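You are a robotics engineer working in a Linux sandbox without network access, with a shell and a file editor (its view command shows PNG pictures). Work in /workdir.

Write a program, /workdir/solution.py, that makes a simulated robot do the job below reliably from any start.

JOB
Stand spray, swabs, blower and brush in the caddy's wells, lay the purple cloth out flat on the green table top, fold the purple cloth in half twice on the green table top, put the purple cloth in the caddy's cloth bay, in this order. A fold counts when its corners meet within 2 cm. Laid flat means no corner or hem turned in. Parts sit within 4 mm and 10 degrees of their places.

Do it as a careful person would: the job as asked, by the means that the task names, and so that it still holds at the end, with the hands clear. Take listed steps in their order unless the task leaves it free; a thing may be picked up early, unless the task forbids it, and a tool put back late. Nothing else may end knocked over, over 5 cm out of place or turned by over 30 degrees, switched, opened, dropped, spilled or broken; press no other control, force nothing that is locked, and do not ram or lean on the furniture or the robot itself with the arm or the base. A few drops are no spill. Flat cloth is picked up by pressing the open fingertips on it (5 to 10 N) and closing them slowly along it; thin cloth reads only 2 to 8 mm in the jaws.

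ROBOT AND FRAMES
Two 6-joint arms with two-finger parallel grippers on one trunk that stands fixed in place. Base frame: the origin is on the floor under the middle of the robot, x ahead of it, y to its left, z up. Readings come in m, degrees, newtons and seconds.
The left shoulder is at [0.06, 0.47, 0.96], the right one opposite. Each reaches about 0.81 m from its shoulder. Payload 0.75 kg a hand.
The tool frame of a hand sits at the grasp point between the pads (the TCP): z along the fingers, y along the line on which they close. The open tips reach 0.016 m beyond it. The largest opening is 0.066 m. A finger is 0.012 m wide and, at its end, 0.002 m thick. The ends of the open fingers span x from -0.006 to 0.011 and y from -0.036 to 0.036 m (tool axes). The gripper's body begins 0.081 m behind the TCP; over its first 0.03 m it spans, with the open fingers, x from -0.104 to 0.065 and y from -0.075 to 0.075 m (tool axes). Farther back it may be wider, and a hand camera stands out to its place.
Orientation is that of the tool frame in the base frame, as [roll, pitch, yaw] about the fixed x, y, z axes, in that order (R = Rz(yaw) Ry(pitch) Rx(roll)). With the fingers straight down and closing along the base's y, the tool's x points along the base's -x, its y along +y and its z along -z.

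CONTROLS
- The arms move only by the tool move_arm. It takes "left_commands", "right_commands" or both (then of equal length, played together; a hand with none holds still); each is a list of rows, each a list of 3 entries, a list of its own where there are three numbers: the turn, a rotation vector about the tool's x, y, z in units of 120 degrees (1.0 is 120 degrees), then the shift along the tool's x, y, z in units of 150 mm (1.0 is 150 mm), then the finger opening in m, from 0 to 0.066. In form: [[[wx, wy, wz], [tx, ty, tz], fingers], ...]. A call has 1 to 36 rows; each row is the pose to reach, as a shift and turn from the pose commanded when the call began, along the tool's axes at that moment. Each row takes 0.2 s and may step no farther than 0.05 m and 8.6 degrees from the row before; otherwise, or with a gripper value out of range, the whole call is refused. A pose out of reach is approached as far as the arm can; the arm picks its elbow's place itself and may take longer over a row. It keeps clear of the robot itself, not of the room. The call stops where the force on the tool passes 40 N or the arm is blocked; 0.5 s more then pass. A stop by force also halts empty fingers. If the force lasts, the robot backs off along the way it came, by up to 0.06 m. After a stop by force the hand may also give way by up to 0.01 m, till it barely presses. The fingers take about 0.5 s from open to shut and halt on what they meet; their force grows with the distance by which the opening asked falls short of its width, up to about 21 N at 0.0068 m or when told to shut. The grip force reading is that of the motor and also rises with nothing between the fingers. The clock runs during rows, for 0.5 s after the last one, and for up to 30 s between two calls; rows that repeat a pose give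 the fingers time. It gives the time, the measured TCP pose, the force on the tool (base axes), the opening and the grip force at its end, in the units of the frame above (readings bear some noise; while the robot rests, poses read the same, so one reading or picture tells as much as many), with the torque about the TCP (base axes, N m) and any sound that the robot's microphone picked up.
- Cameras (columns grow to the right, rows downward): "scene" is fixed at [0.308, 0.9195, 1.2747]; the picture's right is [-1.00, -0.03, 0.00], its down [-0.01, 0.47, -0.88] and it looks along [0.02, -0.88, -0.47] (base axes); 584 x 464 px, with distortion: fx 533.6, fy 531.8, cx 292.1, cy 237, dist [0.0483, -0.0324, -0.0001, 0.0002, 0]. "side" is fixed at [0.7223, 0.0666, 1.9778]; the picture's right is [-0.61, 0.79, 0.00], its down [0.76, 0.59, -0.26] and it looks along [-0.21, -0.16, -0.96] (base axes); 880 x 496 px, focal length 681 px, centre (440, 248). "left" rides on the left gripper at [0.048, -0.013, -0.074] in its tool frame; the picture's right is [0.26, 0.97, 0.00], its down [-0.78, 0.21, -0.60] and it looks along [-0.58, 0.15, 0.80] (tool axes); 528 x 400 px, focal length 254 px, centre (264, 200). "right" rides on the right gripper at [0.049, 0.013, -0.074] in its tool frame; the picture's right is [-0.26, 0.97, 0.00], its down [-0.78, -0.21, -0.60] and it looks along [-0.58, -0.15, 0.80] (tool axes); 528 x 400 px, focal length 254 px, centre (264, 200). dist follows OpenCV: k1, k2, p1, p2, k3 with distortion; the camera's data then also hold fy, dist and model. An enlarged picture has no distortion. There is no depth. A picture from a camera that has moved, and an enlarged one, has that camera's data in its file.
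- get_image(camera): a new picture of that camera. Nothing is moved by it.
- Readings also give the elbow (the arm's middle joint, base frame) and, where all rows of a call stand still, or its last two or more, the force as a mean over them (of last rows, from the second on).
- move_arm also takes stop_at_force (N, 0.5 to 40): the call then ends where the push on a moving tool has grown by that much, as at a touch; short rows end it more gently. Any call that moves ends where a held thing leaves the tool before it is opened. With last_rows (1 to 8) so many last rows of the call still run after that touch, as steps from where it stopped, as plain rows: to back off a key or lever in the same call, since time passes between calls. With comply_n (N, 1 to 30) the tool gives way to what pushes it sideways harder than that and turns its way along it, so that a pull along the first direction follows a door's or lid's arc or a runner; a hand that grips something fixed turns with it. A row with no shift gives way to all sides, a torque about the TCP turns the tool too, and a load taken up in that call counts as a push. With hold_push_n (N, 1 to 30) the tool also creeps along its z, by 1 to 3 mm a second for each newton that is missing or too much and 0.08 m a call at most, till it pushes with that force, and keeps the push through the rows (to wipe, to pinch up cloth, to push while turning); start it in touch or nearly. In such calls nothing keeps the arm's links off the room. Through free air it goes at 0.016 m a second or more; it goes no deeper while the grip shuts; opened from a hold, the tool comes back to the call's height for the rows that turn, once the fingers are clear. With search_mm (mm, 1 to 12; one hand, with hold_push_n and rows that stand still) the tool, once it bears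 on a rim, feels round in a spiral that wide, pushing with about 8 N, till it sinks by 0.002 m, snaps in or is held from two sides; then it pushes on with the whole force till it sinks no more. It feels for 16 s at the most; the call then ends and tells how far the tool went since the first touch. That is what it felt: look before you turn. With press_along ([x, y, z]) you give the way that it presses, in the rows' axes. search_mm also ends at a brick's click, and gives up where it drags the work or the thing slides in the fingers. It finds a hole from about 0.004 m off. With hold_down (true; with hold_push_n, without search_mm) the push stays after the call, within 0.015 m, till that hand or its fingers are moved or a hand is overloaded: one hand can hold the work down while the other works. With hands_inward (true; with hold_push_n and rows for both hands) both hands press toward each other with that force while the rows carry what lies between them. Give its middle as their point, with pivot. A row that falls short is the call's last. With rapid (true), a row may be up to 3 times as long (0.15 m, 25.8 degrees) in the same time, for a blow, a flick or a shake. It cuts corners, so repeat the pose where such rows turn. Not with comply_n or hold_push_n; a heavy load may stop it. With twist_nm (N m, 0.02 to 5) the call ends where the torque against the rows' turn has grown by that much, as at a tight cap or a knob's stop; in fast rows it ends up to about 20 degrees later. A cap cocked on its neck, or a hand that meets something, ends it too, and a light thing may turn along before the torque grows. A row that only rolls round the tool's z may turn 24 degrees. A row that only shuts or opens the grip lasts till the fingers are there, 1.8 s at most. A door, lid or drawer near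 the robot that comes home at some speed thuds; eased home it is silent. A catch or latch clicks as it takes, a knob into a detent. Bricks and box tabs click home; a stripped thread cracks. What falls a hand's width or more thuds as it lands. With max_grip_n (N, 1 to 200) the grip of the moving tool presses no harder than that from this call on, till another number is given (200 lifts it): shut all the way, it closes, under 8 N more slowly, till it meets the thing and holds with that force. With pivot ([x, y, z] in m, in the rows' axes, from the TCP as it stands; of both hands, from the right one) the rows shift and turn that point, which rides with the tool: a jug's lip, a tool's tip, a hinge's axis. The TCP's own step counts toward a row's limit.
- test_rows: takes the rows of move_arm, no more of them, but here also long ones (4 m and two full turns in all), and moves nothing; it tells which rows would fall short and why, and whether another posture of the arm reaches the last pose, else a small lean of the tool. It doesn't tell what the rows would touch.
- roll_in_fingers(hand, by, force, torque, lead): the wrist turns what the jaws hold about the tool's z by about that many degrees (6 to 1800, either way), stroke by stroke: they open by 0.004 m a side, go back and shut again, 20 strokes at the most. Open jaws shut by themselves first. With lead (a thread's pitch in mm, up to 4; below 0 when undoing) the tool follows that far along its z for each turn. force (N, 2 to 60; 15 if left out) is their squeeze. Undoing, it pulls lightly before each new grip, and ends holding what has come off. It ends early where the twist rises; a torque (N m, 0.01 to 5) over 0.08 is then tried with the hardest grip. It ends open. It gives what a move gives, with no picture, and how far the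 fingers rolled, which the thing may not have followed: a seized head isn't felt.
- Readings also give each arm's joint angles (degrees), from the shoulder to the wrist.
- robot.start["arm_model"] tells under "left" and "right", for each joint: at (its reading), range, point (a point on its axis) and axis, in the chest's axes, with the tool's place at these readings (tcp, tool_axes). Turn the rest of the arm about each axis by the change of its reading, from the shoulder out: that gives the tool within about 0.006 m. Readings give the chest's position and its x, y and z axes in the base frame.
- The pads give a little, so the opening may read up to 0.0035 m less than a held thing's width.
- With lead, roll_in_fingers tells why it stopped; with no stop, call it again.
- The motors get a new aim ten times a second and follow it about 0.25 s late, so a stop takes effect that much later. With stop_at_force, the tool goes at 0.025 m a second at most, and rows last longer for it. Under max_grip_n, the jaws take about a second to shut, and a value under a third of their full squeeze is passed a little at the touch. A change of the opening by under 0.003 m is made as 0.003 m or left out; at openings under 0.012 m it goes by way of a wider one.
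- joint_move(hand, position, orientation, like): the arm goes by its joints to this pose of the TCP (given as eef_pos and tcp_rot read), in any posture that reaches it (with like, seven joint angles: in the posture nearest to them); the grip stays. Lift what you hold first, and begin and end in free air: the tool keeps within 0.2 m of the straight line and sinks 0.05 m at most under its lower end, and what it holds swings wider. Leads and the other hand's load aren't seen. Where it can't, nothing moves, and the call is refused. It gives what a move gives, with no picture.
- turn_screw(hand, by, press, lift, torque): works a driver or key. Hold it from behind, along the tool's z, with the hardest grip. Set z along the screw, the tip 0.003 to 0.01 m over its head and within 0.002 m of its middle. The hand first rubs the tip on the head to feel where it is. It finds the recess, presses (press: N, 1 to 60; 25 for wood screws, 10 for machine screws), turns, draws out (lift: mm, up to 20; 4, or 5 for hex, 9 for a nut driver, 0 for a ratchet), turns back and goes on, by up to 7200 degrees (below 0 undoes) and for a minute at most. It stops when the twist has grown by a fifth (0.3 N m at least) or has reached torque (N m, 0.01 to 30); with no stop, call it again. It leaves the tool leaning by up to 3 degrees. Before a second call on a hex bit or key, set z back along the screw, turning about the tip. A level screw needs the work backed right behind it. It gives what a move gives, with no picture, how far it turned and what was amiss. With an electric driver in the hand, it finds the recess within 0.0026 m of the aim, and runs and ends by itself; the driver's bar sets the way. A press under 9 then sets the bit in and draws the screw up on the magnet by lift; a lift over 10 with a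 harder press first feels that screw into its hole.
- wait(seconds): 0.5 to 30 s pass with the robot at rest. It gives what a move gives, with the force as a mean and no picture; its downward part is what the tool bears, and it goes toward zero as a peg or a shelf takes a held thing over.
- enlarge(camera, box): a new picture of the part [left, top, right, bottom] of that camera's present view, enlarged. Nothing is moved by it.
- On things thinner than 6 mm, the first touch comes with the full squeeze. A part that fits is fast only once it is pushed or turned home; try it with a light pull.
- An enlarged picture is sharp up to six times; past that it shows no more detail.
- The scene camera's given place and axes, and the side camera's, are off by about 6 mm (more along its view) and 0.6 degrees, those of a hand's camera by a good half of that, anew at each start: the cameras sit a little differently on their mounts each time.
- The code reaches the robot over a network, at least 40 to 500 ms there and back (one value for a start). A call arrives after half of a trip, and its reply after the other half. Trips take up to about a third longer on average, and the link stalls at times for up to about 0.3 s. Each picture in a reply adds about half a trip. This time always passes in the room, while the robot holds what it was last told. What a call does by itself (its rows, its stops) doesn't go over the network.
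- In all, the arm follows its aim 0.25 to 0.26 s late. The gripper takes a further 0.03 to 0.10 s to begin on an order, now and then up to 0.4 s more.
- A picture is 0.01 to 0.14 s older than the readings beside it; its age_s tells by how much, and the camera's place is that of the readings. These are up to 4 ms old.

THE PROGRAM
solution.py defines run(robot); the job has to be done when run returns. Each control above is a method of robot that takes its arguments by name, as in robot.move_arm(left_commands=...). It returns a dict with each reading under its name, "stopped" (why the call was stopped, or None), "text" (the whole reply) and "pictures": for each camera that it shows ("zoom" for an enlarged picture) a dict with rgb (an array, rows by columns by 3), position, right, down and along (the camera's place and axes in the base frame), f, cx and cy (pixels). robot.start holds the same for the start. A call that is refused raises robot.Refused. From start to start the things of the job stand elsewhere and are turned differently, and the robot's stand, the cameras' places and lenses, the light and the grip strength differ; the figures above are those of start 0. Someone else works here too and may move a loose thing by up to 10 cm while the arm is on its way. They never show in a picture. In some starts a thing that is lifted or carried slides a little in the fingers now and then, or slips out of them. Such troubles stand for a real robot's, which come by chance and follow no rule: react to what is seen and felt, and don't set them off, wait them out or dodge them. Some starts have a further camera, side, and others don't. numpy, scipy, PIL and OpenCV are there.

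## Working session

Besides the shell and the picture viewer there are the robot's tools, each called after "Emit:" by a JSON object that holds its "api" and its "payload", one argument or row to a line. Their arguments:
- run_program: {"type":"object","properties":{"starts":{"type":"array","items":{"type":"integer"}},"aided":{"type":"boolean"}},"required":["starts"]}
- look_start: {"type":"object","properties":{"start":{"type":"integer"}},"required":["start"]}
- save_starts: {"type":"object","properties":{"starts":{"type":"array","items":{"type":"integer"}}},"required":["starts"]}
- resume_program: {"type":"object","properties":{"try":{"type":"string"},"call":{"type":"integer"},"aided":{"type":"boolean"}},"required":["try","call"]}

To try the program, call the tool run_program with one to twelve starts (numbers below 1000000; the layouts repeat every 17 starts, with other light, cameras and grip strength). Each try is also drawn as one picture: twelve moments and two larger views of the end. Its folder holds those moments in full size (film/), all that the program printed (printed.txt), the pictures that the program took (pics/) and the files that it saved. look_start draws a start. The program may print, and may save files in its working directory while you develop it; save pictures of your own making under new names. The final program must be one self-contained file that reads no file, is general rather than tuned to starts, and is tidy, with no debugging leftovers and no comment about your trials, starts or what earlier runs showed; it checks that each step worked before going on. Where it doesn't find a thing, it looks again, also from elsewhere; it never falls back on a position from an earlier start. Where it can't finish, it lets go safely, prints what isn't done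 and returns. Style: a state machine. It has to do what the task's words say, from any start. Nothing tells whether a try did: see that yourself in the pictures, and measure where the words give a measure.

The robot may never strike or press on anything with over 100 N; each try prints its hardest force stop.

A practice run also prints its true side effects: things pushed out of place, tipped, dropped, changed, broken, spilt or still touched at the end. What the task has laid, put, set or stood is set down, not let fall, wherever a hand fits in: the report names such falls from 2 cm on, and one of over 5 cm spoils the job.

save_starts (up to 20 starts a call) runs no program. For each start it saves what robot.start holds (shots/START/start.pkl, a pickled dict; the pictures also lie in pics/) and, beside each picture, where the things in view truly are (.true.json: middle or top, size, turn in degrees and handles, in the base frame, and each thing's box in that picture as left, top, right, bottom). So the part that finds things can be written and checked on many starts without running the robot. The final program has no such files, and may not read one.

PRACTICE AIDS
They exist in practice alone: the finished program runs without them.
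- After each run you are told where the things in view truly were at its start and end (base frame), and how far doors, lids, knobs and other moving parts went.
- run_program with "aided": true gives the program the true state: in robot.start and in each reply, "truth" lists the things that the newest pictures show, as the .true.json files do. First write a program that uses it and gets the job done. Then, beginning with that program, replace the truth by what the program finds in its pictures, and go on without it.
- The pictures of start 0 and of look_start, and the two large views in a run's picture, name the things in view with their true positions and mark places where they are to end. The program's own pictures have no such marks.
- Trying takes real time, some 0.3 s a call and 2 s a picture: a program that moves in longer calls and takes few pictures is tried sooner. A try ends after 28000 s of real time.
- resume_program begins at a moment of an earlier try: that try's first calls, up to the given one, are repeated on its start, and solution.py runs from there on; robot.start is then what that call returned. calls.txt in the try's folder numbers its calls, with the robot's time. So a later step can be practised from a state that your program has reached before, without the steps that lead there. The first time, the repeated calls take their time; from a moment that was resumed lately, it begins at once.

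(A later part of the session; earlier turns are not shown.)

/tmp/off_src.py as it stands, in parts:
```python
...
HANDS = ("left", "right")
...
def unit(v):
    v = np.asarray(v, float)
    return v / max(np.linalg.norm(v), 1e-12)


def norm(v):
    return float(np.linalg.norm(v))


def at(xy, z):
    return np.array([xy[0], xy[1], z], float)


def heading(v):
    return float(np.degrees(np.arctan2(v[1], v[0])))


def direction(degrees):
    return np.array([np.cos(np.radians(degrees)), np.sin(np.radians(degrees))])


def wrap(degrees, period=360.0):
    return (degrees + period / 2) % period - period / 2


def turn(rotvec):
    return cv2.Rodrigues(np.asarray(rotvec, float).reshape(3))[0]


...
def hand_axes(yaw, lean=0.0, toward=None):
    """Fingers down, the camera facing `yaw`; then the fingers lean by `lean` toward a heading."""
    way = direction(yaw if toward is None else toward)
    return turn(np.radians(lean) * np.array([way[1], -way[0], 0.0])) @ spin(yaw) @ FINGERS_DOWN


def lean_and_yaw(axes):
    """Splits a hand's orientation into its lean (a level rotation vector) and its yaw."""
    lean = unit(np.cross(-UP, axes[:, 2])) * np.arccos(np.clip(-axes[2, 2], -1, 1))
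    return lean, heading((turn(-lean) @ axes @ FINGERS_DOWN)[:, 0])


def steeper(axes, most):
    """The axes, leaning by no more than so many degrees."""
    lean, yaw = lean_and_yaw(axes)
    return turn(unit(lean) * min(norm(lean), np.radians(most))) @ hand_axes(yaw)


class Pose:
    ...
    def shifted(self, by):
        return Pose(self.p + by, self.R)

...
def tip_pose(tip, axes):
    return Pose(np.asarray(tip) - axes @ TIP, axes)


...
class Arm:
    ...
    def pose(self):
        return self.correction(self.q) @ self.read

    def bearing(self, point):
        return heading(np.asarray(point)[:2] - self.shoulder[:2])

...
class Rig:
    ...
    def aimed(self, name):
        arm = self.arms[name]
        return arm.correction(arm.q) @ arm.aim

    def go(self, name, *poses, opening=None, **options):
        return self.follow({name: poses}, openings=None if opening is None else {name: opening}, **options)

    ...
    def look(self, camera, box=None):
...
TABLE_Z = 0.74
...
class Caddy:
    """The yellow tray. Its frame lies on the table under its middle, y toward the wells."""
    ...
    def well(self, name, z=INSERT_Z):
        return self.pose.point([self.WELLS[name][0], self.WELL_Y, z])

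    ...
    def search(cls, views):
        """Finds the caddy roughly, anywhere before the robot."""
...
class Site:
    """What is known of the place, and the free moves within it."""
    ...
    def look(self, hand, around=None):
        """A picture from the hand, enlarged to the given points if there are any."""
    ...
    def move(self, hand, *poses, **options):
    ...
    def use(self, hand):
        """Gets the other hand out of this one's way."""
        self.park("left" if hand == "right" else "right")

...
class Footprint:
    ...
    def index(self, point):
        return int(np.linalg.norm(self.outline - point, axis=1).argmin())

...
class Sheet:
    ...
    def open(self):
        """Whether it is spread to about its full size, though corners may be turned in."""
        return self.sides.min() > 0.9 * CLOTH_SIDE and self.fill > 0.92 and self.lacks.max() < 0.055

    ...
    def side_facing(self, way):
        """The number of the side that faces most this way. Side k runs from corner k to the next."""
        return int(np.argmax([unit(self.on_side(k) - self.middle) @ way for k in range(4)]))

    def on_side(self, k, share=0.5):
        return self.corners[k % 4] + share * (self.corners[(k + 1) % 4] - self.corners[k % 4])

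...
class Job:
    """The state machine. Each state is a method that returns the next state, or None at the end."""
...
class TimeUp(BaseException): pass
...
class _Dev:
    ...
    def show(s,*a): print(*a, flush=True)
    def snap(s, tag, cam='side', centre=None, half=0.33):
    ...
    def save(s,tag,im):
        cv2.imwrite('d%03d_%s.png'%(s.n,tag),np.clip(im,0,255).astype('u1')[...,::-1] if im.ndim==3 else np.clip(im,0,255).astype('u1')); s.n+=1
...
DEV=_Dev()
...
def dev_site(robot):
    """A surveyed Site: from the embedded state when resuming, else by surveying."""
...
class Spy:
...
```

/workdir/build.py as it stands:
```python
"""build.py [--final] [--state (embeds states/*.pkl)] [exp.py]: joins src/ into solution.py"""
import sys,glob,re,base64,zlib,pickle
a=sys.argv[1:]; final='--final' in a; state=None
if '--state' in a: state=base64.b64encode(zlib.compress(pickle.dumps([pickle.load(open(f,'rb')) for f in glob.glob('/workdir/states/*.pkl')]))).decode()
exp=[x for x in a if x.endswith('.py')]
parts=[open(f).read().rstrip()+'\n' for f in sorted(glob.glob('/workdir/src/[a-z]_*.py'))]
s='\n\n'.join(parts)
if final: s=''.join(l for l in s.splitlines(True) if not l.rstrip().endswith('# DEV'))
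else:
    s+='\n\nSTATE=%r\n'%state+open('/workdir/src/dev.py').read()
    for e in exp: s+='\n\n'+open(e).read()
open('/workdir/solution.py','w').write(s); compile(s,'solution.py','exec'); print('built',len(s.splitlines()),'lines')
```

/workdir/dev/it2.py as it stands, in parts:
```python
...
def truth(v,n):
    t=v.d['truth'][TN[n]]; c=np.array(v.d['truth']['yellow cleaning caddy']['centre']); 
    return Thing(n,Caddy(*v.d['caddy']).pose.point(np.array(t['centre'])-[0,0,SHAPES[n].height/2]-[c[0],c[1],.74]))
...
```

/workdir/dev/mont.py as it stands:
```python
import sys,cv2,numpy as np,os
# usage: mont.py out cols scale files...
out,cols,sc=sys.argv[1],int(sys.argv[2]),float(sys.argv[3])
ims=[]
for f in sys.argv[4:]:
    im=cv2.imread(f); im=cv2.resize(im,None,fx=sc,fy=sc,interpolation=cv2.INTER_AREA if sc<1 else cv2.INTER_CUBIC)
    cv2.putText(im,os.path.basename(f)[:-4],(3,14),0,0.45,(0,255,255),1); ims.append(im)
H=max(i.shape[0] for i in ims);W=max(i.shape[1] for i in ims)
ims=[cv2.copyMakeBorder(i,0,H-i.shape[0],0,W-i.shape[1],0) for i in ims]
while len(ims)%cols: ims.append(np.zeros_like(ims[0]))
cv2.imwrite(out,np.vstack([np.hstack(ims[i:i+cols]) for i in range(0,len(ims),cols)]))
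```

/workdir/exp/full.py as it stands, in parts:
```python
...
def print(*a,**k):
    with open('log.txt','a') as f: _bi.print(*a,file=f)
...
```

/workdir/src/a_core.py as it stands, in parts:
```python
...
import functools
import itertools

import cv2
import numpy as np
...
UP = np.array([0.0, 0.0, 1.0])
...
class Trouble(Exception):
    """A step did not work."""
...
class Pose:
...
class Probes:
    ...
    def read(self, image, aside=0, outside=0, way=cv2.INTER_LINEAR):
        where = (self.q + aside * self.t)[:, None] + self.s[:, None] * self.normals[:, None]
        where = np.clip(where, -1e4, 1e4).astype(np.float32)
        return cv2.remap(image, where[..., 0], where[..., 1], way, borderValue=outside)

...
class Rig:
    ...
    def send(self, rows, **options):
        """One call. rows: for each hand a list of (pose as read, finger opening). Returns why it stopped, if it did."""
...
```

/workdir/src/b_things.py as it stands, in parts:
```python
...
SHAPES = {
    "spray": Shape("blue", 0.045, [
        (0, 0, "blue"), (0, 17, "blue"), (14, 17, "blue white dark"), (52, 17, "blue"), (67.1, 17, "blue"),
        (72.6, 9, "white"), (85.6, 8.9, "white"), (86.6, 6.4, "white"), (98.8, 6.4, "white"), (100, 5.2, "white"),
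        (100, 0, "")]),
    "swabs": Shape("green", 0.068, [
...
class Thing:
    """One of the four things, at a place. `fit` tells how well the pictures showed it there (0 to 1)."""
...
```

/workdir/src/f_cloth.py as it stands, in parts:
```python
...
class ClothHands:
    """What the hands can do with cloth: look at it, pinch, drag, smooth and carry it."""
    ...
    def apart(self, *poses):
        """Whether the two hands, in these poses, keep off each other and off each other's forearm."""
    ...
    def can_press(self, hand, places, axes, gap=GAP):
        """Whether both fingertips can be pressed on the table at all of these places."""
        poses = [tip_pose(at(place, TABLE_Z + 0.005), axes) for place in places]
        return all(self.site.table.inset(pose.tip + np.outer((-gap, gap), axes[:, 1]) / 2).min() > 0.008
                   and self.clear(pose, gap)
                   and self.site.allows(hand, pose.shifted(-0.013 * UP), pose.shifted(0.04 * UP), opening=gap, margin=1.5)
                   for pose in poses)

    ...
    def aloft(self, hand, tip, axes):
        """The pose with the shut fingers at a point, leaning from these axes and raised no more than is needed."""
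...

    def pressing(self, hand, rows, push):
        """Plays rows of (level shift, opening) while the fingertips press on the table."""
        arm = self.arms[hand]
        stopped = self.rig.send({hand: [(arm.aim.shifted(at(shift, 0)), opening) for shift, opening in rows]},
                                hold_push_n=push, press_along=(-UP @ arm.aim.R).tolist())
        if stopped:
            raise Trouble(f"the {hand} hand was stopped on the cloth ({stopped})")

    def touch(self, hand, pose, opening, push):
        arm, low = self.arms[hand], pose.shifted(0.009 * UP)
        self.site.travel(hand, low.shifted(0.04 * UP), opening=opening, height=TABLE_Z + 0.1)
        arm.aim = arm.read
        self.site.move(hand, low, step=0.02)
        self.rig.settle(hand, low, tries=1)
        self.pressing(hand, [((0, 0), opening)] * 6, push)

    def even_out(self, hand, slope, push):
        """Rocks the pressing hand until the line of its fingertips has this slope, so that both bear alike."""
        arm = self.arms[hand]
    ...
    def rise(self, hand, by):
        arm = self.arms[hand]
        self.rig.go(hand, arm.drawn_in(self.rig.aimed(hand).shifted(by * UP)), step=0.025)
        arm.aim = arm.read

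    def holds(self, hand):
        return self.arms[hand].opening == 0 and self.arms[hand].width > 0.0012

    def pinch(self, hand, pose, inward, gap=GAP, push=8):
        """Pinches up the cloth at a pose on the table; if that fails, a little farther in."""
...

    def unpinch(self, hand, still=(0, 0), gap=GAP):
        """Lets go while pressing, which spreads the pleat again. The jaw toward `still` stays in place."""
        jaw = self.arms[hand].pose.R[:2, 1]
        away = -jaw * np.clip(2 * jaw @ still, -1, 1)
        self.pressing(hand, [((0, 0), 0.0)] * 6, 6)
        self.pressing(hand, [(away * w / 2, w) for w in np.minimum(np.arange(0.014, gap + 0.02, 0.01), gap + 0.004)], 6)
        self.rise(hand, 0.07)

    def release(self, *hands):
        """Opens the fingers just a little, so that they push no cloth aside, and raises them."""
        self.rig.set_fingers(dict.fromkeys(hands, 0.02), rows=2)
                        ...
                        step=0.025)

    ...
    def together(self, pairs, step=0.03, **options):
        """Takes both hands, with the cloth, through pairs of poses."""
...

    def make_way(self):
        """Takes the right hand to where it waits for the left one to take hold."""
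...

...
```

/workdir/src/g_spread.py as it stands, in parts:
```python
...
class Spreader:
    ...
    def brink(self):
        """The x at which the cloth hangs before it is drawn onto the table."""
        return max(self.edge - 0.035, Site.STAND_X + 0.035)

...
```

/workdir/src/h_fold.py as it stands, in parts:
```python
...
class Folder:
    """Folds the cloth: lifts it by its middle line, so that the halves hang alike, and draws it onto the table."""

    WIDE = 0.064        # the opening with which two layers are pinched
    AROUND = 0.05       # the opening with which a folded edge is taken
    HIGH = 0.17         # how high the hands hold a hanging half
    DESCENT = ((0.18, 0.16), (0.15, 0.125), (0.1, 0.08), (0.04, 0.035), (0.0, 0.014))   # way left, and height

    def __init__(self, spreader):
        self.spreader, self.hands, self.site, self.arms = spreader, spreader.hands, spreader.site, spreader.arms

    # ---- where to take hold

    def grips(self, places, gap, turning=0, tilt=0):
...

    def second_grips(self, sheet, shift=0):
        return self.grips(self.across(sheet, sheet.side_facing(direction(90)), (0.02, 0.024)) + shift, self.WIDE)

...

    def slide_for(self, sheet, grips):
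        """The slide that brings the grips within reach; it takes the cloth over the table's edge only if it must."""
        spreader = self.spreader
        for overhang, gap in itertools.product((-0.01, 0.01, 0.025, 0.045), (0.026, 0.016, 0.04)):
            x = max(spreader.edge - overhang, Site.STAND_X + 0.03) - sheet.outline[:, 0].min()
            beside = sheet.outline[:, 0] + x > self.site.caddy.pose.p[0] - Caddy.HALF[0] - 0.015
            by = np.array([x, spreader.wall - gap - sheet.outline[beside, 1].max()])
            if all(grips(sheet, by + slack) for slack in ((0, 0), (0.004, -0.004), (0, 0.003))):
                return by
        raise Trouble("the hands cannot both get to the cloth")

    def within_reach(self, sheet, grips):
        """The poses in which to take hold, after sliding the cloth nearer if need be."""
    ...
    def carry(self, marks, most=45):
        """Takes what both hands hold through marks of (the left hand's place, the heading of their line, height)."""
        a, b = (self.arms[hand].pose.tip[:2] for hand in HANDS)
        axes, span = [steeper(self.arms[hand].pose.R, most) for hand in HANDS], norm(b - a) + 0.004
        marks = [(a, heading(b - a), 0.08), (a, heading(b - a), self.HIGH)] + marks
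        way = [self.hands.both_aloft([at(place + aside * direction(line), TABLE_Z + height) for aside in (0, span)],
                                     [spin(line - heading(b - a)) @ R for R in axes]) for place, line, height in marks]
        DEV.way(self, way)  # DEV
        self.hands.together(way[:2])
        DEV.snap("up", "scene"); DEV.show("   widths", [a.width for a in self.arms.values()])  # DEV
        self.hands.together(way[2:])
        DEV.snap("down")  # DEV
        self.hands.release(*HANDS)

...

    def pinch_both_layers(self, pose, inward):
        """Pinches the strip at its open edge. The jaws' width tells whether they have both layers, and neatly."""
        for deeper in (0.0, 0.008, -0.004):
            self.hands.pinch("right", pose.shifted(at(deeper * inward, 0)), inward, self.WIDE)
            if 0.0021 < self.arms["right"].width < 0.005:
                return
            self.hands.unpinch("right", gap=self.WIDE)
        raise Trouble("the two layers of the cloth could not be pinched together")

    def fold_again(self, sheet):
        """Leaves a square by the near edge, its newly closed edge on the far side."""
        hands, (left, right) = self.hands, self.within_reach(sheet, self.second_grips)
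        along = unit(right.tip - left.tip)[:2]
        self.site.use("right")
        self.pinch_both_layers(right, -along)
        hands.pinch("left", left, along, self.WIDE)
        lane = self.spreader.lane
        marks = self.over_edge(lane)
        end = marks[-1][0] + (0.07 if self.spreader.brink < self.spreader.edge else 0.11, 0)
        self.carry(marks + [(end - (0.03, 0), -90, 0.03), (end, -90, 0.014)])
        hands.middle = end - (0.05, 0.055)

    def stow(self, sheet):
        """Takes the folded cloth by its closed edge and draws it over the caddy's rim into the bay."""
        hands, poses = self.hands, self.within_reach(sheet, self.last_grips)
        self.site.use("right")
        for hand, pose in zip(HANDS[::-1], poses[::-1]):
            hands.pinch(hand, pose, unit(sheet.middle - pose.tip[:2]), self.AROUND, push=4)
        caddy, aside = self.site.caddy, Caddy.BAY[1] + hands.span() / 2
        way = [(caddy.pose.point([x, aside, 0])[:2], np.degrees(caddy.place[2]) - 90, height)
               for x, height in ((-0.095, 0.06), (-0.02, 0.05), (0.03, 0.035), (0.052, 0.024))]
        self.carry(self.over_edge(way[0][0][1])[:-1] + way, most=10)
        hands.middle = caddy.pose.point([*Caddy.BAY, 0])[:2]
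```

View /workdir/dev/m.png

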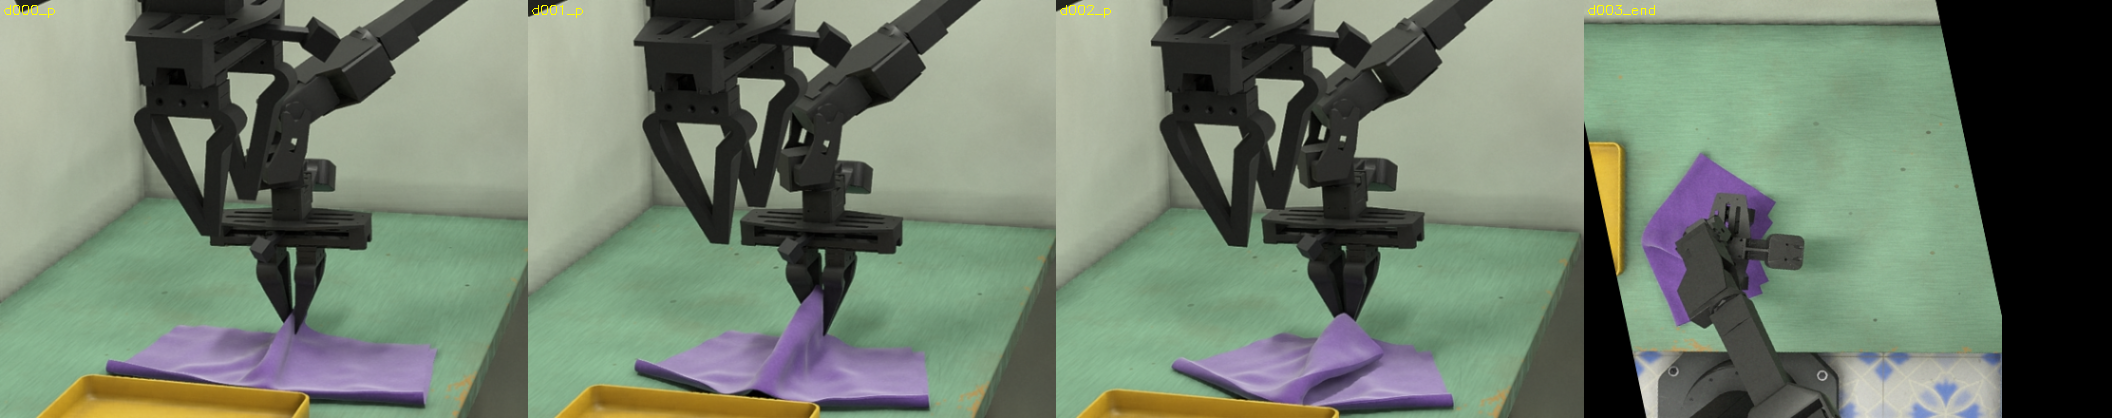

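```bash
cd /workdir
cat > exp/p2.py <<'E'
TRIALS=[dict(dx=-.09,tilt=2.5,push=5),dict(dx=.09,tilt=1,push=8),dict(dx=0,tilt=2,push=8,gap=.05)]
def corners(robot,site):
    robot.get_image(camera='scene'); return DEV.mine(site,DEV.truth['purple cloth']['own_corners'])
def run(robot):
    robot=Spy(robot); site=dev_site(robot); H=ClothHands(site); site.use('right'); arm=site.arms['right']
    for T in TRIALS:
        t0=_time.time(); gap,push=T.get('gap',.04),T.get('push',8)
        c=corners(robot,site); o=np.argsort(c[:,0]); near,far=c[o[:2]],c[o[2:]]
        a,b=near.mean(0)[:2],far.mean(0)[:2]; way=heading(b-a)
        p=(a+b)/2+(gap/2-T.get('out',.008))*direction(way+90)+T.get('dx',0)*direction(way)
        R=turn(np.radians(T['tilt'])*at(direction(way),0))@hand_axes(way); pose=tip_pose(at(p,TABLE_Z),R)
        H.touch('right',pose,gap,push); before=np.degrees(arm.pose.R[2,1])
        H.even_out('right',R[2,1],push); after=np.degrees(arm.pose.R[2,1])
        tip=arm.pose.tip; DEV.save('a',site.look('right',np.array([tip+(u,v,0) for u in(-.05,.05) for v in(-.05,.05)])).rgb)
        H.pressing('right',[((0,0),w) for w in np.linspace(gap,0,T.get('rows',4)+1)[1:]],push)
        c2=corners(robot,site); shift=arm.pose.tip-tip; w0=arm.width
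        H.rise('right',.05); tip2=arm.pose.tip; DEV.save('b',site.look('right',np.array([tip2+(u,v,-.02) for u in(-.06,.06) for v in(-.06,.06)])).rgb)
        print(T,'tilt %.2f -> %.2f'%(before,after),'tip',((tip-pose.tip)*1e3).round(1),'shift',(shift*1e3).round(1),'width',w0,arm.width,'real %.0f'%(_time.time()-t0))
        for k in o: print('    #%d'%k,(c[k]*1e3-[0,0,740]).round(),'moved',((c2-c)[k]*1e3).round())
        site.rig.go('right',site.rig.aimed('right').shifted([0,-.012,-.04])); H.release('right')
    DEV.snap('end')
E
python3 build.py --state exp/p2.py
```

```text
built 2696 lines
```

Emit:
{"api": "resume_program", "payload": {
  "try": "051_start11",
  "call": 246,
  "aided": true
}}

```text
start 11: the program crashed; ended at 444 s after 7 calls; force stops 0; side effects: cc cloth is still touched; picture: runs/054_start11/film.png
truly, at the start (base frame, m): blue spray bottle middle [0.338, 0.325, 0.79], turned -48.0 degrees; white swab pot middle [0.332, 0.181, 0.777], turned 66.0 degrees; red dust blower middle [0.379, -0.07, 0.794], turned -85.0 degrees; dusting brush middle [0.318, 0.401, 0.793], turned 159.0 degrees; purple cloth middle [0.555, -0.207, 0.755], its own corners [[0.555, -0.087, 0.741], [0.498, -0.162, 0.741], [0.531, -0.348, 0.745], [0.63, -0.185, 0.741]], 26% lying open; green table top top [0.536, -0.108, 0.74], turned 90.0 degrees; caddy's cloth bay top [0.5, 0.126, 0.744], turned -90.0 degrees; yellow cleaning caddy middle [0.5, 0.19, 0.753], turned -90.0 degrees
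truly, at the end (base frame, m): blue spray bottle middle [0.578, 0.324, 0.794], turned -112.0 degrees; white swab pot middle [0.528, 0.324, 0.781], turned 91.0 degrees; red dust blower middle [0.471, 0.324, 0.798], turned -46.0 degrees; dusting brush middle [0.422, 0.324, 0.797], turned 151.0 degrees; purple cloth middle [0.462, -0.089, 0.742], its own corners [[0.308, -0.175, 0.741], [0.613, -0.153, 0.742], [0.626, -0.15, 0.741], [0.309, -0.171, 0.741]], 50% lying open; green table top top [0.536, -0.108, 0.74], turned 90.0 degrees; caddy's cloth bay top [0.501, 0.125, 0.744], turned -90.0 degrees; yellow cleaning caddy middle [0.501, 0.19, 0.753], turned -90.0 degrees
   !! move_arm stopped in row 1 (right hand): the held thing left the tool; the commanded pose is now the measured one []
Traceback (most recent call last):
  File "solution.py", line 2690, in run
    H.pressing('right',[((0,0),w) for w in np.linspace(gap,0,T.get('rows',4)+1)[1:]],push)
    ~~~~~~~~~~^^^^^^^^^^^^^^^^^^^^^^^^^^^^^^^^^^^^^^^^^^^^^^^^^^^^^^^^^^^^^^^^^^^^^^^^^^^^
  File "solution.py", line 1890, in pressing
    raise Trouble(f"the {hand} hand was stopped on the cloth ({stopped})")
<run_path>.Trouble: the right hand was stopped on the cloth (stopped in row 1 (right hand): the held thing left the tool; the commanded pose is now the measured one)
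```

```bash
cd /workdir; python3 dev/mont.py dev/m.png 4 0.7 runs/054_start11/d*.png
```

```text
(no output)
```

View /workdir/dev/m.png

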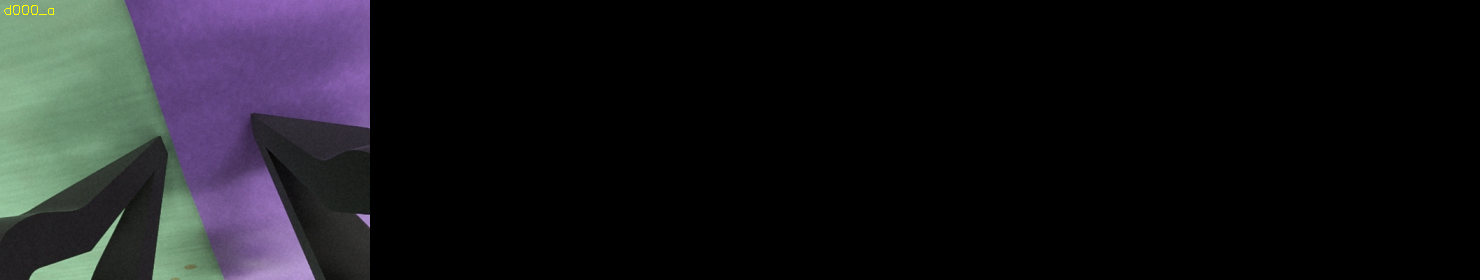

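```bash
cd /workdir && python3 - <<'E'
s=open('src/f_cloth.py').read()
old=s[s.index('    def pressing('):s.index('    def touch(')]
new='''    def pressing(self, hand, rows, push):
        """Plays rows of (level shift, opening) while the fingertips press on the table."""
        arm = self.arms[hand]
        start = arm.aim
        for _ in range(4):
            start = Pose(at(start.p, arm.aim.p[2]), start.R)
            stopped = self.rig.send({hand: [(start.shifted(at(shift, 0)), opening) for shift, opening in rows]},
                                    hold_push_n=push, press_along=(-UP @ arm.aim.R).tolist())
            if not stopped:
                return
            # Cloth that shifts under the fingertips can end the call as a lost load would.
            row = re.search(r"row (\\d+).*left the tool", stopped)
            if row is None:
                break
            rows = rows[min(int(row[1]), len(rows)) - 1:]
        raise Trouble(f"the {hand} hand was stopped on the cloth ({stopped})")

'''
s=s.replace(old,new); open('src/f_cloth.py','w').write(s)
s=open('src/a_core.py').read().replace('import itertools\n','import itertools\nimport re\n'); open('src/a_core.py','w').write(s)
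E
python3 build.py --state exp/p2.py
```

```text
built 2706 lines
```

Emit:
{"api": "resume_program", "payload": {
  "try": "051_start11",
  "call": 246,
  "aided": true
}}

```text
start 11: the program ran to its end; ended at 501 s after 45 calls; force stops 0; side effects: none; picture: runs/055_start11/film.png
truly, at the start (base frame, m): blue spray bottle middle [0.338, 0.325, 0.79], turned -48.0 degrees; white swab pot middle [0.332, 0.181, 0.777], turned 66.0 degrees; red dust blower middle [0.379, -0.07, 0.794], turned -85.0 degrees; dusting brush middle [0.318, 0.401, 0.793], turned 159.0 degrees; purple cloth middle [0.555, -0.207, 0.755], its own corners [[0.555, -0.087, 0.741], [0.498, -0.162, 0.741], [0.531, -0.348, 0.745], [0.63, -0.185, 0.741]], 26% lying open; green table top top [0.536, -0.108, 0.74], turned 90.0 degrees; caddy's cloth bay top [0.5, 0.126, 0.744], turned -90.0 degrees; yellow cleaning caddy middle [0.5, 0.19, 0.753], turned -90.0 degrees
truly, at the end (base frame, m): blue spray bottle middle [0.578, 0.324, 0.794], turned -112.0 degrees; white swab pot middle [0.528, 0.324, 0.781], turned 91.0 degrees; red dust blower middle [0.471, 0.324, 0.798], turned -46.0 degrees; dusting brush middle [0.422, 0.324, 0.797], turned 151.0 degrees; purple cloth middle [0.45, -0.137, 0.743], its own corners [[0.297, -0.21, 0.741], [0.592, -0.22, 0.741], [0.597, -0.21, 0.742], [0.297, -0.201, 0.741]], 47% lying open; green table top top [0.536, -0.108, 0.74], turned 90.0 degrees; caddy's cloth bay top [0.501, 0.125, 0.744], turned -90.0 degrees; yellow cleaning caddy middle [0.501, 0.19, 0.753], turned -90.0 degrees
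   !! move_arm stopped in row 1 (right hand): the held thing left the tool; the commanded pose is now the measured one []
{'dx': -0.09, 'tilt': 2.5, 'push': 5} tilt 2.41 -> 2.41 tip [-0.2  0.3  2.3] shift [1.9 1.6 0.4] width 0.002 0.0019 real 56
    #0 [ 304. -166.    2.] moved [ 23. -15.   1.]
    #3 [ 306. -163.    1.] moved [ 19. -12.   0.]
    #1 [ 611. -150.    2.] moved [-9. -8.  0.]
    #2 [ 624. -147.    1.] moved [-12. -10.   0.]
   !! move_arm stopped in row 3 (right hand): the held thing left the tool; the commanded pose is now the measured one []
{'dx': 0.09, 'tilt': 1, 'push': 8} tilt 1.17 -> 1.17 tip [0.7 0.6 2.9] shift [3.  3.8 0.9] width 0.0023 0.0022 real 54
    #0 [ 306. -191.    1.] moved [-4. -0.  0.]
    #3 [ 308. -188.    1.] moved [-5.  1.  0.]
    #1 [ 592. -167.    2.] moved [ 1. -5. 11.]
    #2 [ 603. -165.    1.] moved [-10.  -4.   8.]
{'dx': 0, 'tilt': 2, 'push': 8, 'gap': 0.05} tilt 2.37 -> 2.17 tip [-0.2  1.9  2.7] shift [ 2.2  1.7 -0. ] width 0.0066 0.0065 real 73
    #0 [ 298. -191.    1.] moved [-2. -8.  0.]
    #3 [ 301. -186.    1.] moved [-5. -4.  0.]
    #1 [ 591. -189.    1.] moved [  2. -10.   0.]
    #2 [ 596. -180.    2.] moved [ 1. -9.  1.]
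  snap 6 end [[0.297, -0.21, 0.741], [0.592, -0.22, 0.741], [0.597, -0.21, 0.742], [0.297, -0.201, 0.741]] 0.47 0.756 {}
```

```bash
cd /workdir; python3 dev/mont.py dev/m.png 4 0.8 runs/055_start11/d*.png
```

```text
(no output)
```

View /workdir/dev/m.png

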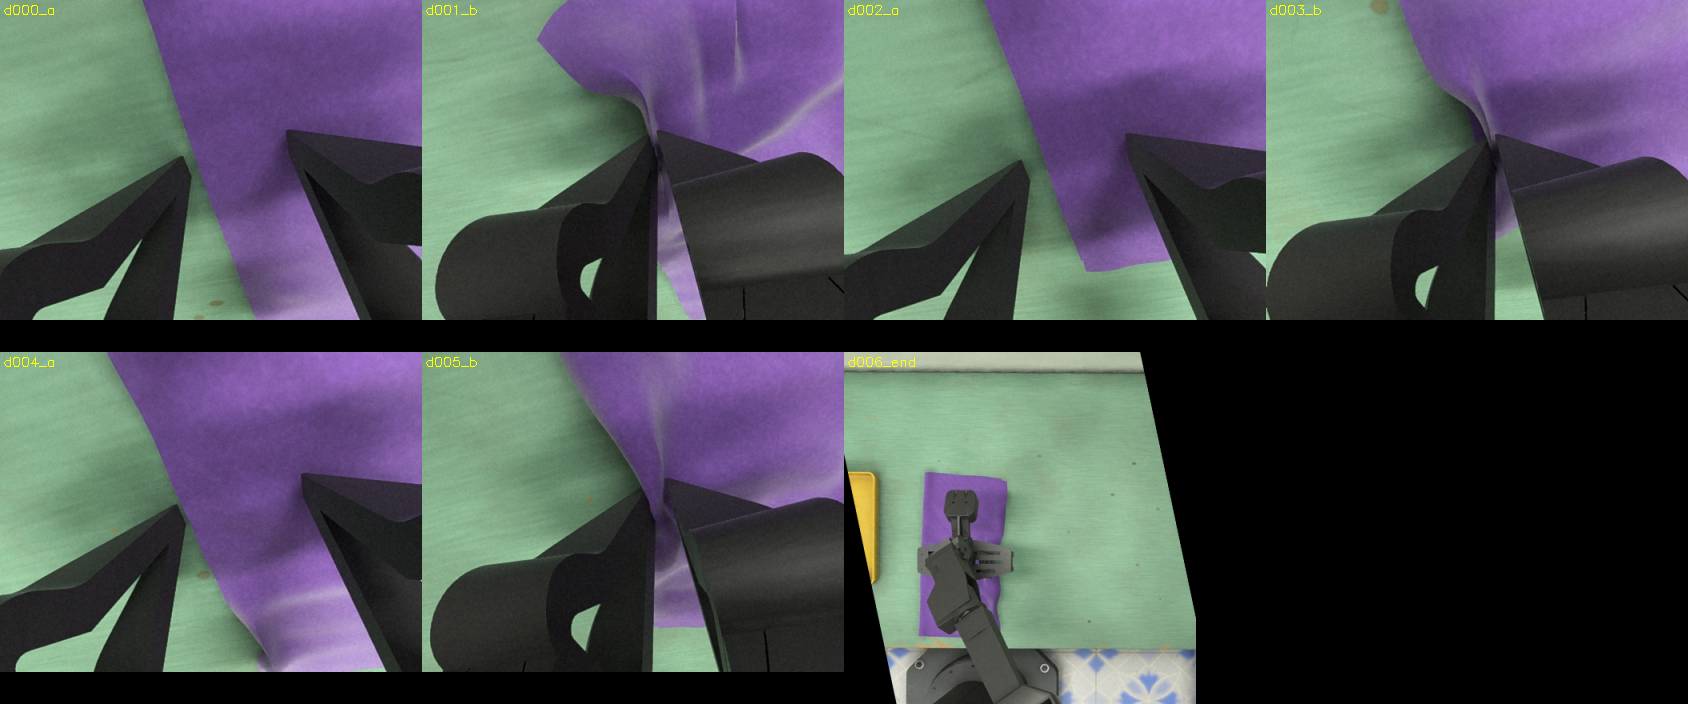

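```bash
cd /workdir
python3 - <<'E'
s=open('src/f_cloth.py').read()
s=s.replace('''    def unpinch(self''','''    def take_edge(self, hand, pose, inward, gap):
        """One fingertip pins all layers near their edge while the other comes from outside and turns the edge up."""
        self.touch(hand, pose, gap, 5)
        self.even_out(hand, pose.R[2, 1], 5)
        DEV.show("   edge", hand, ((self.arms[hand].pose.tip - pose.tip) * 1e3).round(1), "yaw %.0f lean %.0f" % (lean_and_yaw(pose.R)[1], np.degrees(norm(lean_and_yaw(pose.R)[0]))))  # DEV
        self.pressing(hand, [(inward * (gap - w) / 2, w) for w in np.r_[np.linspace(gap, 0, 5)[1:], 0, 0]], 5)
        self.rise(hand, 0.03)
        DEV.show("        ", ((self.arms[hand].pose.tip - pose.tip) * 1e3).round(1), self.arms[hand].width)  # DEV
        if not self.holds(hand):
            raise Trouble(f"the {hand} hand got no hold of the cloth's edge")

    def unpinch(self''')
open('src/f_cloth.py','w').write(s)

s=open('src/h_fold.py').read()
s=s.replace('''    WIDE = 0.064        # the opening with which two layers are pinched
    AROUND = 0.05       # the opening with which a folded edge is taken
''','''    OUTSIDE = 0.008     # how far beyond an edge the outer fingertip starts
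    AROUND = 0.034      # the opening with which an edge is taken
''')
old=s[s.index('    def second_grips('):s.index('    def slide_for(')]
new='''    def around(self, hand, point, inward, layers):
        """Poses with one fingertip on the table beyond a point of an edge, and the other on the layers."""
        place = point + (self.AROUND / 2 - self.OUTSIDE) * inward
        tilt = turn(0.0008 * layers / self.AROUND * np.cross(at(inward, 0), UP))
        yaws = sorted((abs(wrap(yaw - self.arms[hand].bearing(place))), yaw) for yaw in heading(inward) + np.array([90, -90]))
        for (wrist, yaw), lean in itertools.product(yaws, self.hands.LEANS):
            R = tilt @ hand_axes(yaw, lean)
            if wrist < 145 and self.hands.can_press(hand, [place], R, self.AROUND):
                yield tip_pose(at(place, TABLE_Z), R)

    def second_grips(self, sheet, shift=0):
        side = sheet.side_facing(direction(90))
        a, b = sheet.on_side(side) + shift, sheet.on_side(side + 2) + shift
        poses = next(self.around("left", a, unit(b - a), 2), None), next(self.around("right", b, unit(a - b), 2), None)
        return poses if all(poses) else None

    def last_grips(self, sheet, shift=0):
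        """Around the far edge, the closed one."""
        side = sheet.side_facing(direction(0))
        a, b = sheet.on_side(side, 0.85) + shift, sheet.on_side(side, 0.15) + shift
        choices = [list(self.around(hand, point, direction(heading(b - a) - 90), 4)) for hand, point in zip(HANDS, (a, b))]
        return next((pair for pair in itertools.product(*choices) if self.hands.apart(*pair)), None)

'''
s=s.replace(old,new)
old=s[s.index('    def pinch_both_layers('):s.index('        lane = self.spreader.lane\n        marks')]
new='''    def fold_again(self, sheet):
        """Leaves a square by the near edge, its newly closed edge on the far side."""
        hands, (left, right) = self.hands, self.within_reach(sheet, self.second_grips)
        along = unit(right.tip - left.tip)[:2]
        hands.make_way()
        hands.take_edge("left", left, along, self.AROUND)
        tip, aside = self.arms["left"].pose.tip, at(np.radians(30) * direction(heading(along) - 90), 0)
        self.site.move("left", hands.aloft("left", tip, turn(aside) @ steeper(left.R, 0)))
        hands.take_edge("right", right, -along, self.AROUND)
'''
s=s.replace(old,new)
s=s.replace('''            hands.pinch(hand, pose, unit(sheet.middle - pose.tip[:2]), self.AROUND, push=4)''','''            hands.take_edge(hand, pose, pose.R[:2, 1] * np.sign(pose.R[:2, 1] @ (sheet.middle - pose.tip[:2])), self.AROUND)''')
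s=s.replace('''        DEV.snap("up", "scene"); DEV.show("   widths", [a.width for a in self.arms.values()])  # DEV
        self.hands.together(way[2:])
''','''        DEV.snap("up", "scene"); DEV.show("   widths", [a.width for a in self.arms.values()])  # DEV
        self.hands.together(way[2:3], rest=8)
        self.hands.together(way[3:])
''')
open('src/h_fold.py','w').write(s)
s=open('src/g_spread.py').read()
s=s.replace("return max(self.edge - 0.035, Site.STAND_X + 0.035)","return max(self.edge - 0.06, Site.STAND_X + 0.022)")
open('src/g_spread.py','w').write(s)
E
cat dev/t_fold.py; cat dev/fake.py
```

```text
import sys; sys.path.insert(0,'/workdir/dev')
from t_spread import *
def rect(o,w,h,ang=0):
    s=Sheet.__new__(Sheet); c=o+np.array([w/2,-h/2]); R=spin(ang)[:2,:2]
    s.corners=c+np.array([[w,h],[-w,h],[-w,-h],[w,-h]])/2@R.T
    s.outline=np.concatenate([np.linspace(s.corners[k],s.corners[(k+1)%4],50) for k in range(4)]); s.misfit=0
    s.moved_onto=lambda cloth,by,edge: rect(o+by,w,h,ang); return s
for k in map(int,sys.argv[2:]):
    site=layout(k); fake(site,False); H=ClothHands(site); S=Spreader(H); F=Folder(S); DEV.ways=1; H.scan=lambda **k:None; H.middle=np.zeros(2)
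    print('==== layout',k,site.table.low,site.caddy.place); t=time.time(); x0=max(S.edge,.25)
    for c,step,sh in (('1',F.fold_once,rect(np.array([x0+.015,S.wall-.026]),.31,.31)),('2',F.fold_again,rect(np.array([x0+.014,S.wall-.025]),.31,.155)),('3',F.stow,rect(np.array([x0+.015,S.wall-.026]),.157,.157))):
        if c not in sys.argv[1]: continue
        site.park('left'); site.park('right'); print('--',step.__name__)
        try: step(sh)
        except Trouble as e: print('TROUBLE',e)
    print('cpu %.1f'%(time.time()-t))
from off import *
def fake(site,verbose=True):
    def send(rows,**o):
        for n,l in rows.items():
            a=site.arms[n]; a.aim,a.opening=l[-1]; a.read=a.aim; q=a.solve(a.correction(a.q)@a.aim,a.q); a.q=a.q if q is None else q; a.width=.0025 if a.opening==0 else a.opening
        if len(rows)>1 and verbose: print('send',{n:(len(l),site.arms[n].pose.tip.round(3).tolist(),round(lean_and_yaw(l[-1][0].R)[1]),round(np.degrees(norm(lean_and_yaw(l[-1][0].R)[0])))) for n,l in rows.items()})
        return None
    site.rig.send=send; DEV.fixed={}
```

```bash
cd /workdir && sed -i 's/turn(aside) @ steeper(left.R, 0)/turn(aside) @ left.R/' src/h_fold.py && cat dev/t_spread.py | head -20 && python3 dev/t_fold.py 23 3 7 8 2>&1 | cut -c1-150
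```

```text
import sys; sys.path.insert(0,'/workdir/dev')
from fake import *
import time
def square(site,o,ang=0,S=.303):
    fp=Footprint.__new__(Footprint); c=o+np.array([S/2,-S/2]); half=.25
    fp.cell=.001; fp.origin=c-half; g=np.arange(500)*.001; P=np.stack(np.broadcast_arrays(fp.origin[0]+g[None],fp.origin[1]+g[:,None]),-1)-c
    fp.mask=(abs(P@direction(ang))<S/2)&(abs(P@direction(ang+90))<S/2); fp.layers=np.float32([fp.mask]*2); fp.seen=np.ones((2,500,500),bool); fp.pictures=[np.ones((500,500,3),'f')*100]*2
    contour=max(cv2.findContours(np.uint8(fp.mask),cv2.RETR_EXTERNAL,cv2.CHAIN_APPROX_NONE)[0],key=len); fp.outline=fp.evenly(fp.origin+contour[:,0]*.001); fp.middle=c; fp.found=True; fp.area=S*S; fp.known=fp.seen[0]
    return fp
def layout(k):
    site=off_site('/workdir/states/%d.pkl'%{14:12,6:12,1:4}.get(k,k))
    d={14:(-.05,0),6:(0,-.05),1:(0,-.05)}.get(k,(0,0))
    site.table.low=site.table.low+d; site.table.high=site.table.high+d; site.caddy=Caddy(*(site.caddy.place+[*d,0]))
    for n in SHAPES: site.things[n]=Thing(n,site.caddy.well(n,Caddy.FLOOR_Z))
    return site
if __name__=='__main__':
  for k in map(int,sys.argv[1:]):
    site=layout(k); fake(site); H=ClothHands(site); S=Spreader(H); H.stretch=lambda:.28
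    print('==== layout',k,site.table.low,site.caddy.place); t=time.time()
    try: S.open_out(square(site,np.array([S.edge+.02,S.lane+.011])))
==== layout 3 [ 0.276 -0.644] [ 0.4977  0.1925 -0.001 ]
-- fold_again
   edge left [-0.  0.  9.] yaw 0 lean 10
         [ -3.  -12.5  39.1] 0.0025
   edge right [ 0. -0.  9.] yaw 0 lean 3
         [-0.  17.1 39.1] 0.0025
      [449 -24  80] y   3 l 34  [ 452 -136   80] y   0 l  3  
      [449 -24 170] y   3 l 34  [ 452 -136  170] y   0 l  3  
      [223 -24 170] y   1 l 34  [ 223 -135  170] y  -1 l  3  
      [223 -24  70] y   1 l 34  [ 223 -135   70] y  -1 l  3  
      [303 -24  50] y   1 l 34  [ 303 -135   50] y  -1 l  3  
      [353 -24  45] y   1 l 34  [ 353 -135   45] y  -1 l  3  
      [393 -24  30] y   1 l 34  [ 393 -135   30] y  -1 l  3  
      [423 -24  14] y   1 l 34  [ 423 -135   14] y  -1 l  3  
   widths [0.0025, 0.0025]
-- stow
   edge right [-0. -0.  9.] yaw 88 lean 43
         [-16.9  -0.   38.7] 0.0025
   edge left [-0.  0.  9.] yaw -89 lean 21
         [-17.1  -0.1  39.1] 0.0025
      [429 -27  80] y -90 l 30  [ 429 -141   80] y  88 l 30  
      [429 -27 170] y -90 l 30  [ 429 -141  170] y  88 l 30  
      [223 183 170] y -90 l 30  [223  70 170] y  88 l 30  
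      [223 183  70] y -90 l 30  [223  70  70] y  88 l 30  
      [303 183  50] y -90 l 30  [303  70  50] y  88 l 30  
      [403 183  60] y -90 l 30  [403  70  60] y  88 l 30  
      [478 183  50] y -90 l 30  [478  70  50] y  89 l 33  
      [528 183  35] y -90 l 25  [528  70  35] y  91 l 42  
      [550 183  24] y -90 l 20  [550  70  24] y  92 l 48  
   widths [0.0025, 0.0025]
cpu 0.8
Traceback (most recent call last):
  File "/workdir/dev/t_fold.py", line 9, in <module>
    site=layout(k); fake(site,False); H=ClothHands(site); S=Spreader(H); F=Folder(S); DEV.ways=1; H.scan=lambda **k:None; H.middle=np.zeros(2)
  File "/workdir/dev/t_spread.py", line 11, in layout
    site=off_site('/workdir/states/%d.pkl'%{14:12,6:12,1:4}.get(k,k))
  File "/workdir/dev/off.py", line 8, in off_site
    S=pickle.load(open(path if path.endswith('.pkl') else path+'/state.pkl','rb'))
                  ~~~~^^^^^^^^^^^^^^^^^^^^^^^^^^^^^^^^^^^^^^^^^^^^^^^^^^^^^^^^^^^
FileNotFoundError: [Errno 2] No such file or directory: '/workdir/states/7.pkl'
```

```bash
cd /workdir && python3 - <<'E'
s=open('src/h_fold.py').read()
s=s.replace('''        choices = [list(self.around(hand, point, direction(heading(b - a) - 90), 4)) for hand, point in zip(HANDS, (a, b))]
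        return next((pair for pair in itertools.product(*choices) if self.hands.apart(*pair)), None)
''','''        choices = [list(self.around(hand, point, direction(heading(b - a) - 90), 4)) for hand, point in zip(HANDS, (a, b))]
        pairs = sorted(itertools.product(*choices), key=lambda pair: max(pose.R[2, 2] for pose in pair))
        return next((pair for pair in pairs if self.hands.apart(*pair)), None)
''')
open('src/h_fold.py','w').write(s)
E
cat > exp/res.py <<'E'
# resumed job: FOLDS = folds done so far, STEPS = how many states to run
def dev_resume(robot,folds,steps):
    robot=Spy(robot); site=dev_site(robot); DEV.t0=_time.time(); DEV.trail=['inspect']
    job=Job.__new__(Job); Job.__init__.__globals__['Site'],keep=(lambda rig:site),Site
    Job.__init__.__globals__['Rig'],keep2=(lambda r:None),Rig
    job.__init__(robot); Job.__init__.__globals__['Site']=keep; Job.__init__.__globals__['Rig']=keep2
    for n in SHAPES: site.things[n]=Thing(n,site.caddy.well(n,Caddy.FLOOR_Z)); job.stocker.seated.append(n)
    job.folds=folds; robot.get_image(camera='scene'); job.hands.middle=DEV.mine(site,DEV.truth['purple cloth']['centre'])[:2]
    def hook(job,state):
        DEV.trail.append(state.__name__)
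        if len(DEV.trail)>steps+1: raise TimeUp()
        print(state.__name__,'call',DEV.calls,'real %.1f'%((_time.time()-DEV.t0)/60))
    DEV.state=hook
    try: job.run(job.inspect)
    except TimeUp: pass
E
cat > exp/r1.py <<'E'
def run(robot): dev_resume(robot,1,5)
E
python3 build.py --state exp/res.py exp/r1.py
```

```text
built 2722 lines
```

Emit:
{"api": "resume_program", "payload": {
  "try": "051_start11",
  "call": 246,
  "aided": true
}}

```text
start 11: the program ran to its end; ended at 537 s after 54 calls; force stops 0; side effects: none; picture: runs/056_start11/film.png
truly, at the start (base frame, m): blue spray bottle middle [0.338, 0.325, 0.79], turned -48.0 degrees; white swab pot middle [0.332, 0.181, 0.777], turned 66.0 degrees; red dust blower middle [0.379, -0.07, 0.794], turned -85.0 degrees; dusting brush middle [0.318, 0.401, 0.793], turned 159.0 degrees; purple cloth middle [0.555, -0.207, 0.755], its own corners [[0.555, -0.087, 0.741], [0.498, -0.162, 0.741], [0.531, -0.348, 0.745], [0.63, -0.185, 0.741]], 26% lying open; green table top top [0.536, -0.108, 0.74], turned 90.0 degrees; caddy's cloth bay top [0.5, 0.126, 0.744], turned -90.0 degrees; yellow cleaning caddy middle [0.5, 0.19, 0.753], turned -90.0 degrees
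truly, at the end (base frame, m): blue spray bottle middle [0.578, 0.324, 0.794], turned -112.0 degrees; white swab pot middle [0.528, 0.324, 0.781], turned 91.0 degrees; red dust blower middle [0.471, 0.324, 0.798], turned -46.0 degrees; dusting brush middle [0.422, 0.324, 0.797], turned 151.0 degrees; purple cloth middle [0.401, -0.067, 0.745], its own corners [[0.328, -0.174, 0.741], [0.384, -0.178, 0.741], [0.281, -0.019, 0.741], [0.281, -0.066, 0.742]], 36% lying open; green table top top [0.536, -0.108, 0.74], turned 90.0 degrees; caddy's cloth bay top [0.501, 0.125, 0.744], turned -90.0 degrees; yellow cleaning caddy middle [0.501, 0.19, 0.753], turned -90.0 degrees
inspect call 2 real 0.0
   scan d000 area 0.51  open 0.5 [[304, -166, 2], [611, -150, 2], [624, -147, 1], [306, -163, 1]]
     sheet [151, 317, 156, 317] fill 1.01 lacks [2, -1, 0, 0] raised [1, 2, 2, 1] at [310, -165] pairs [4, 13, 305, 307, 318, 321]
fold call 11 real 0.4
   edge left [-0.2  0.3  4.7] yaw 3 lean 20
         [ -2.3 -11.4   8.2] 0.0018
   edge right [-2.6 -2.5  2.7] yaw 2 lean 3
         [-6.3  9.6 12.8] 0.0019
  snap 1 up [[0.432, -0.167, 0.787], [0.491, -0.16, 0.79], [0.54, -0.055, 0.741], [0.38, -0.046, 0.741]] 0.19 0.919 {}
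   widths [0.0018, 0.0019]
  snap 2 down [[0.278, -0.176, 0.741], [0.333, -0.177, 0.741], [0.25, -0.016, 0.705], [0.245, -0.064, 0.705]] 0.33 0.781 {}
inspect call 33 real 2.7
   scan d003 area 0.34  open 0.34 [[275, -174, 1], [331, -175, 1], [250, -14, -37], [246, -61, -38]]
spread call 41 real 3.0
inspect call 47 real 3.7
   scan d004 area 0.36  open 0.36 [[326, -172, 1], [382, -176, 1], [279, -17, 1], [279, -64, 2]]
     sheet [177, 219, 227, 170] fill 0.91 lacks [2, 19, 46, 4] raised [2, 4, 1, 1] at [339, -177] pairs [47, 56, 118, 152, 162, 189]
```

```bash
cd /workdir; cat runs/056_start11/printed.txt | cut -c1-170; python3 dev/mont.py dev/m.png 4 0.9 runs/056_start11/d*.png
```

```text
inspect call 2 real 0.0
   scan d000 area 0.51  open 0.5 [[304, -166, 2], [611, -150, 2], [624, -147, 1], [306, -163, 1]]
     sheet [151, 317, 156, 317] fill 1.01 lacks [2, -1, 0, 0] raised [1, 2, 2, 1] at [310, -165] pairs [4, 13, 305, 307, 318, 321]
fold call 11 real 0.4
   edge left [-0.2  0.3  4.7] yaw 3 lean 20
         [ -2.3 -11.4   8.2] 0.0018
   edge right [-2.6 -2.5  2.7] yaw 2 lean 3
         [-6.3  9.6 12.8] 0.0019
  snap 1 up [[0.432, -0.167, 0.787], [0.491, -0.16, 0.79], [0.54, -0.055, 0.741], [0.38, -0.046, 0.741]] 0.19 0.919 {}
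   widths [0.0018, 0.0019]
  snap 2 down [[0.278, -0.176, 0.741], [0.333, -0.177, 0.741], [0.25, -0.016, 0.705], [0.245, -0.064, 0.705]] 0.33 0.781 {}
inspect call 33 real 2.7
   scan d003 area 0.34  open 0.34 [[275, -174, 1], [331, -175, 1], [250, -14, -37], [246, -61, -38]]
spread call 41 real 3.0
inspect call 47 real 3.7
   scan d004 area 0.36  open 0.36 [[326, -172, 1], [382, -176, 1], [279, -17, 1], [279, -64, 2]]
     sheet [177, 219, 227, 170] fill 0.91 lacks [2, 19, 46, 4] raised [2, 4, 1, 1] at [339, -177] pairs [47, 56, 118, 152, 162, 189]
```

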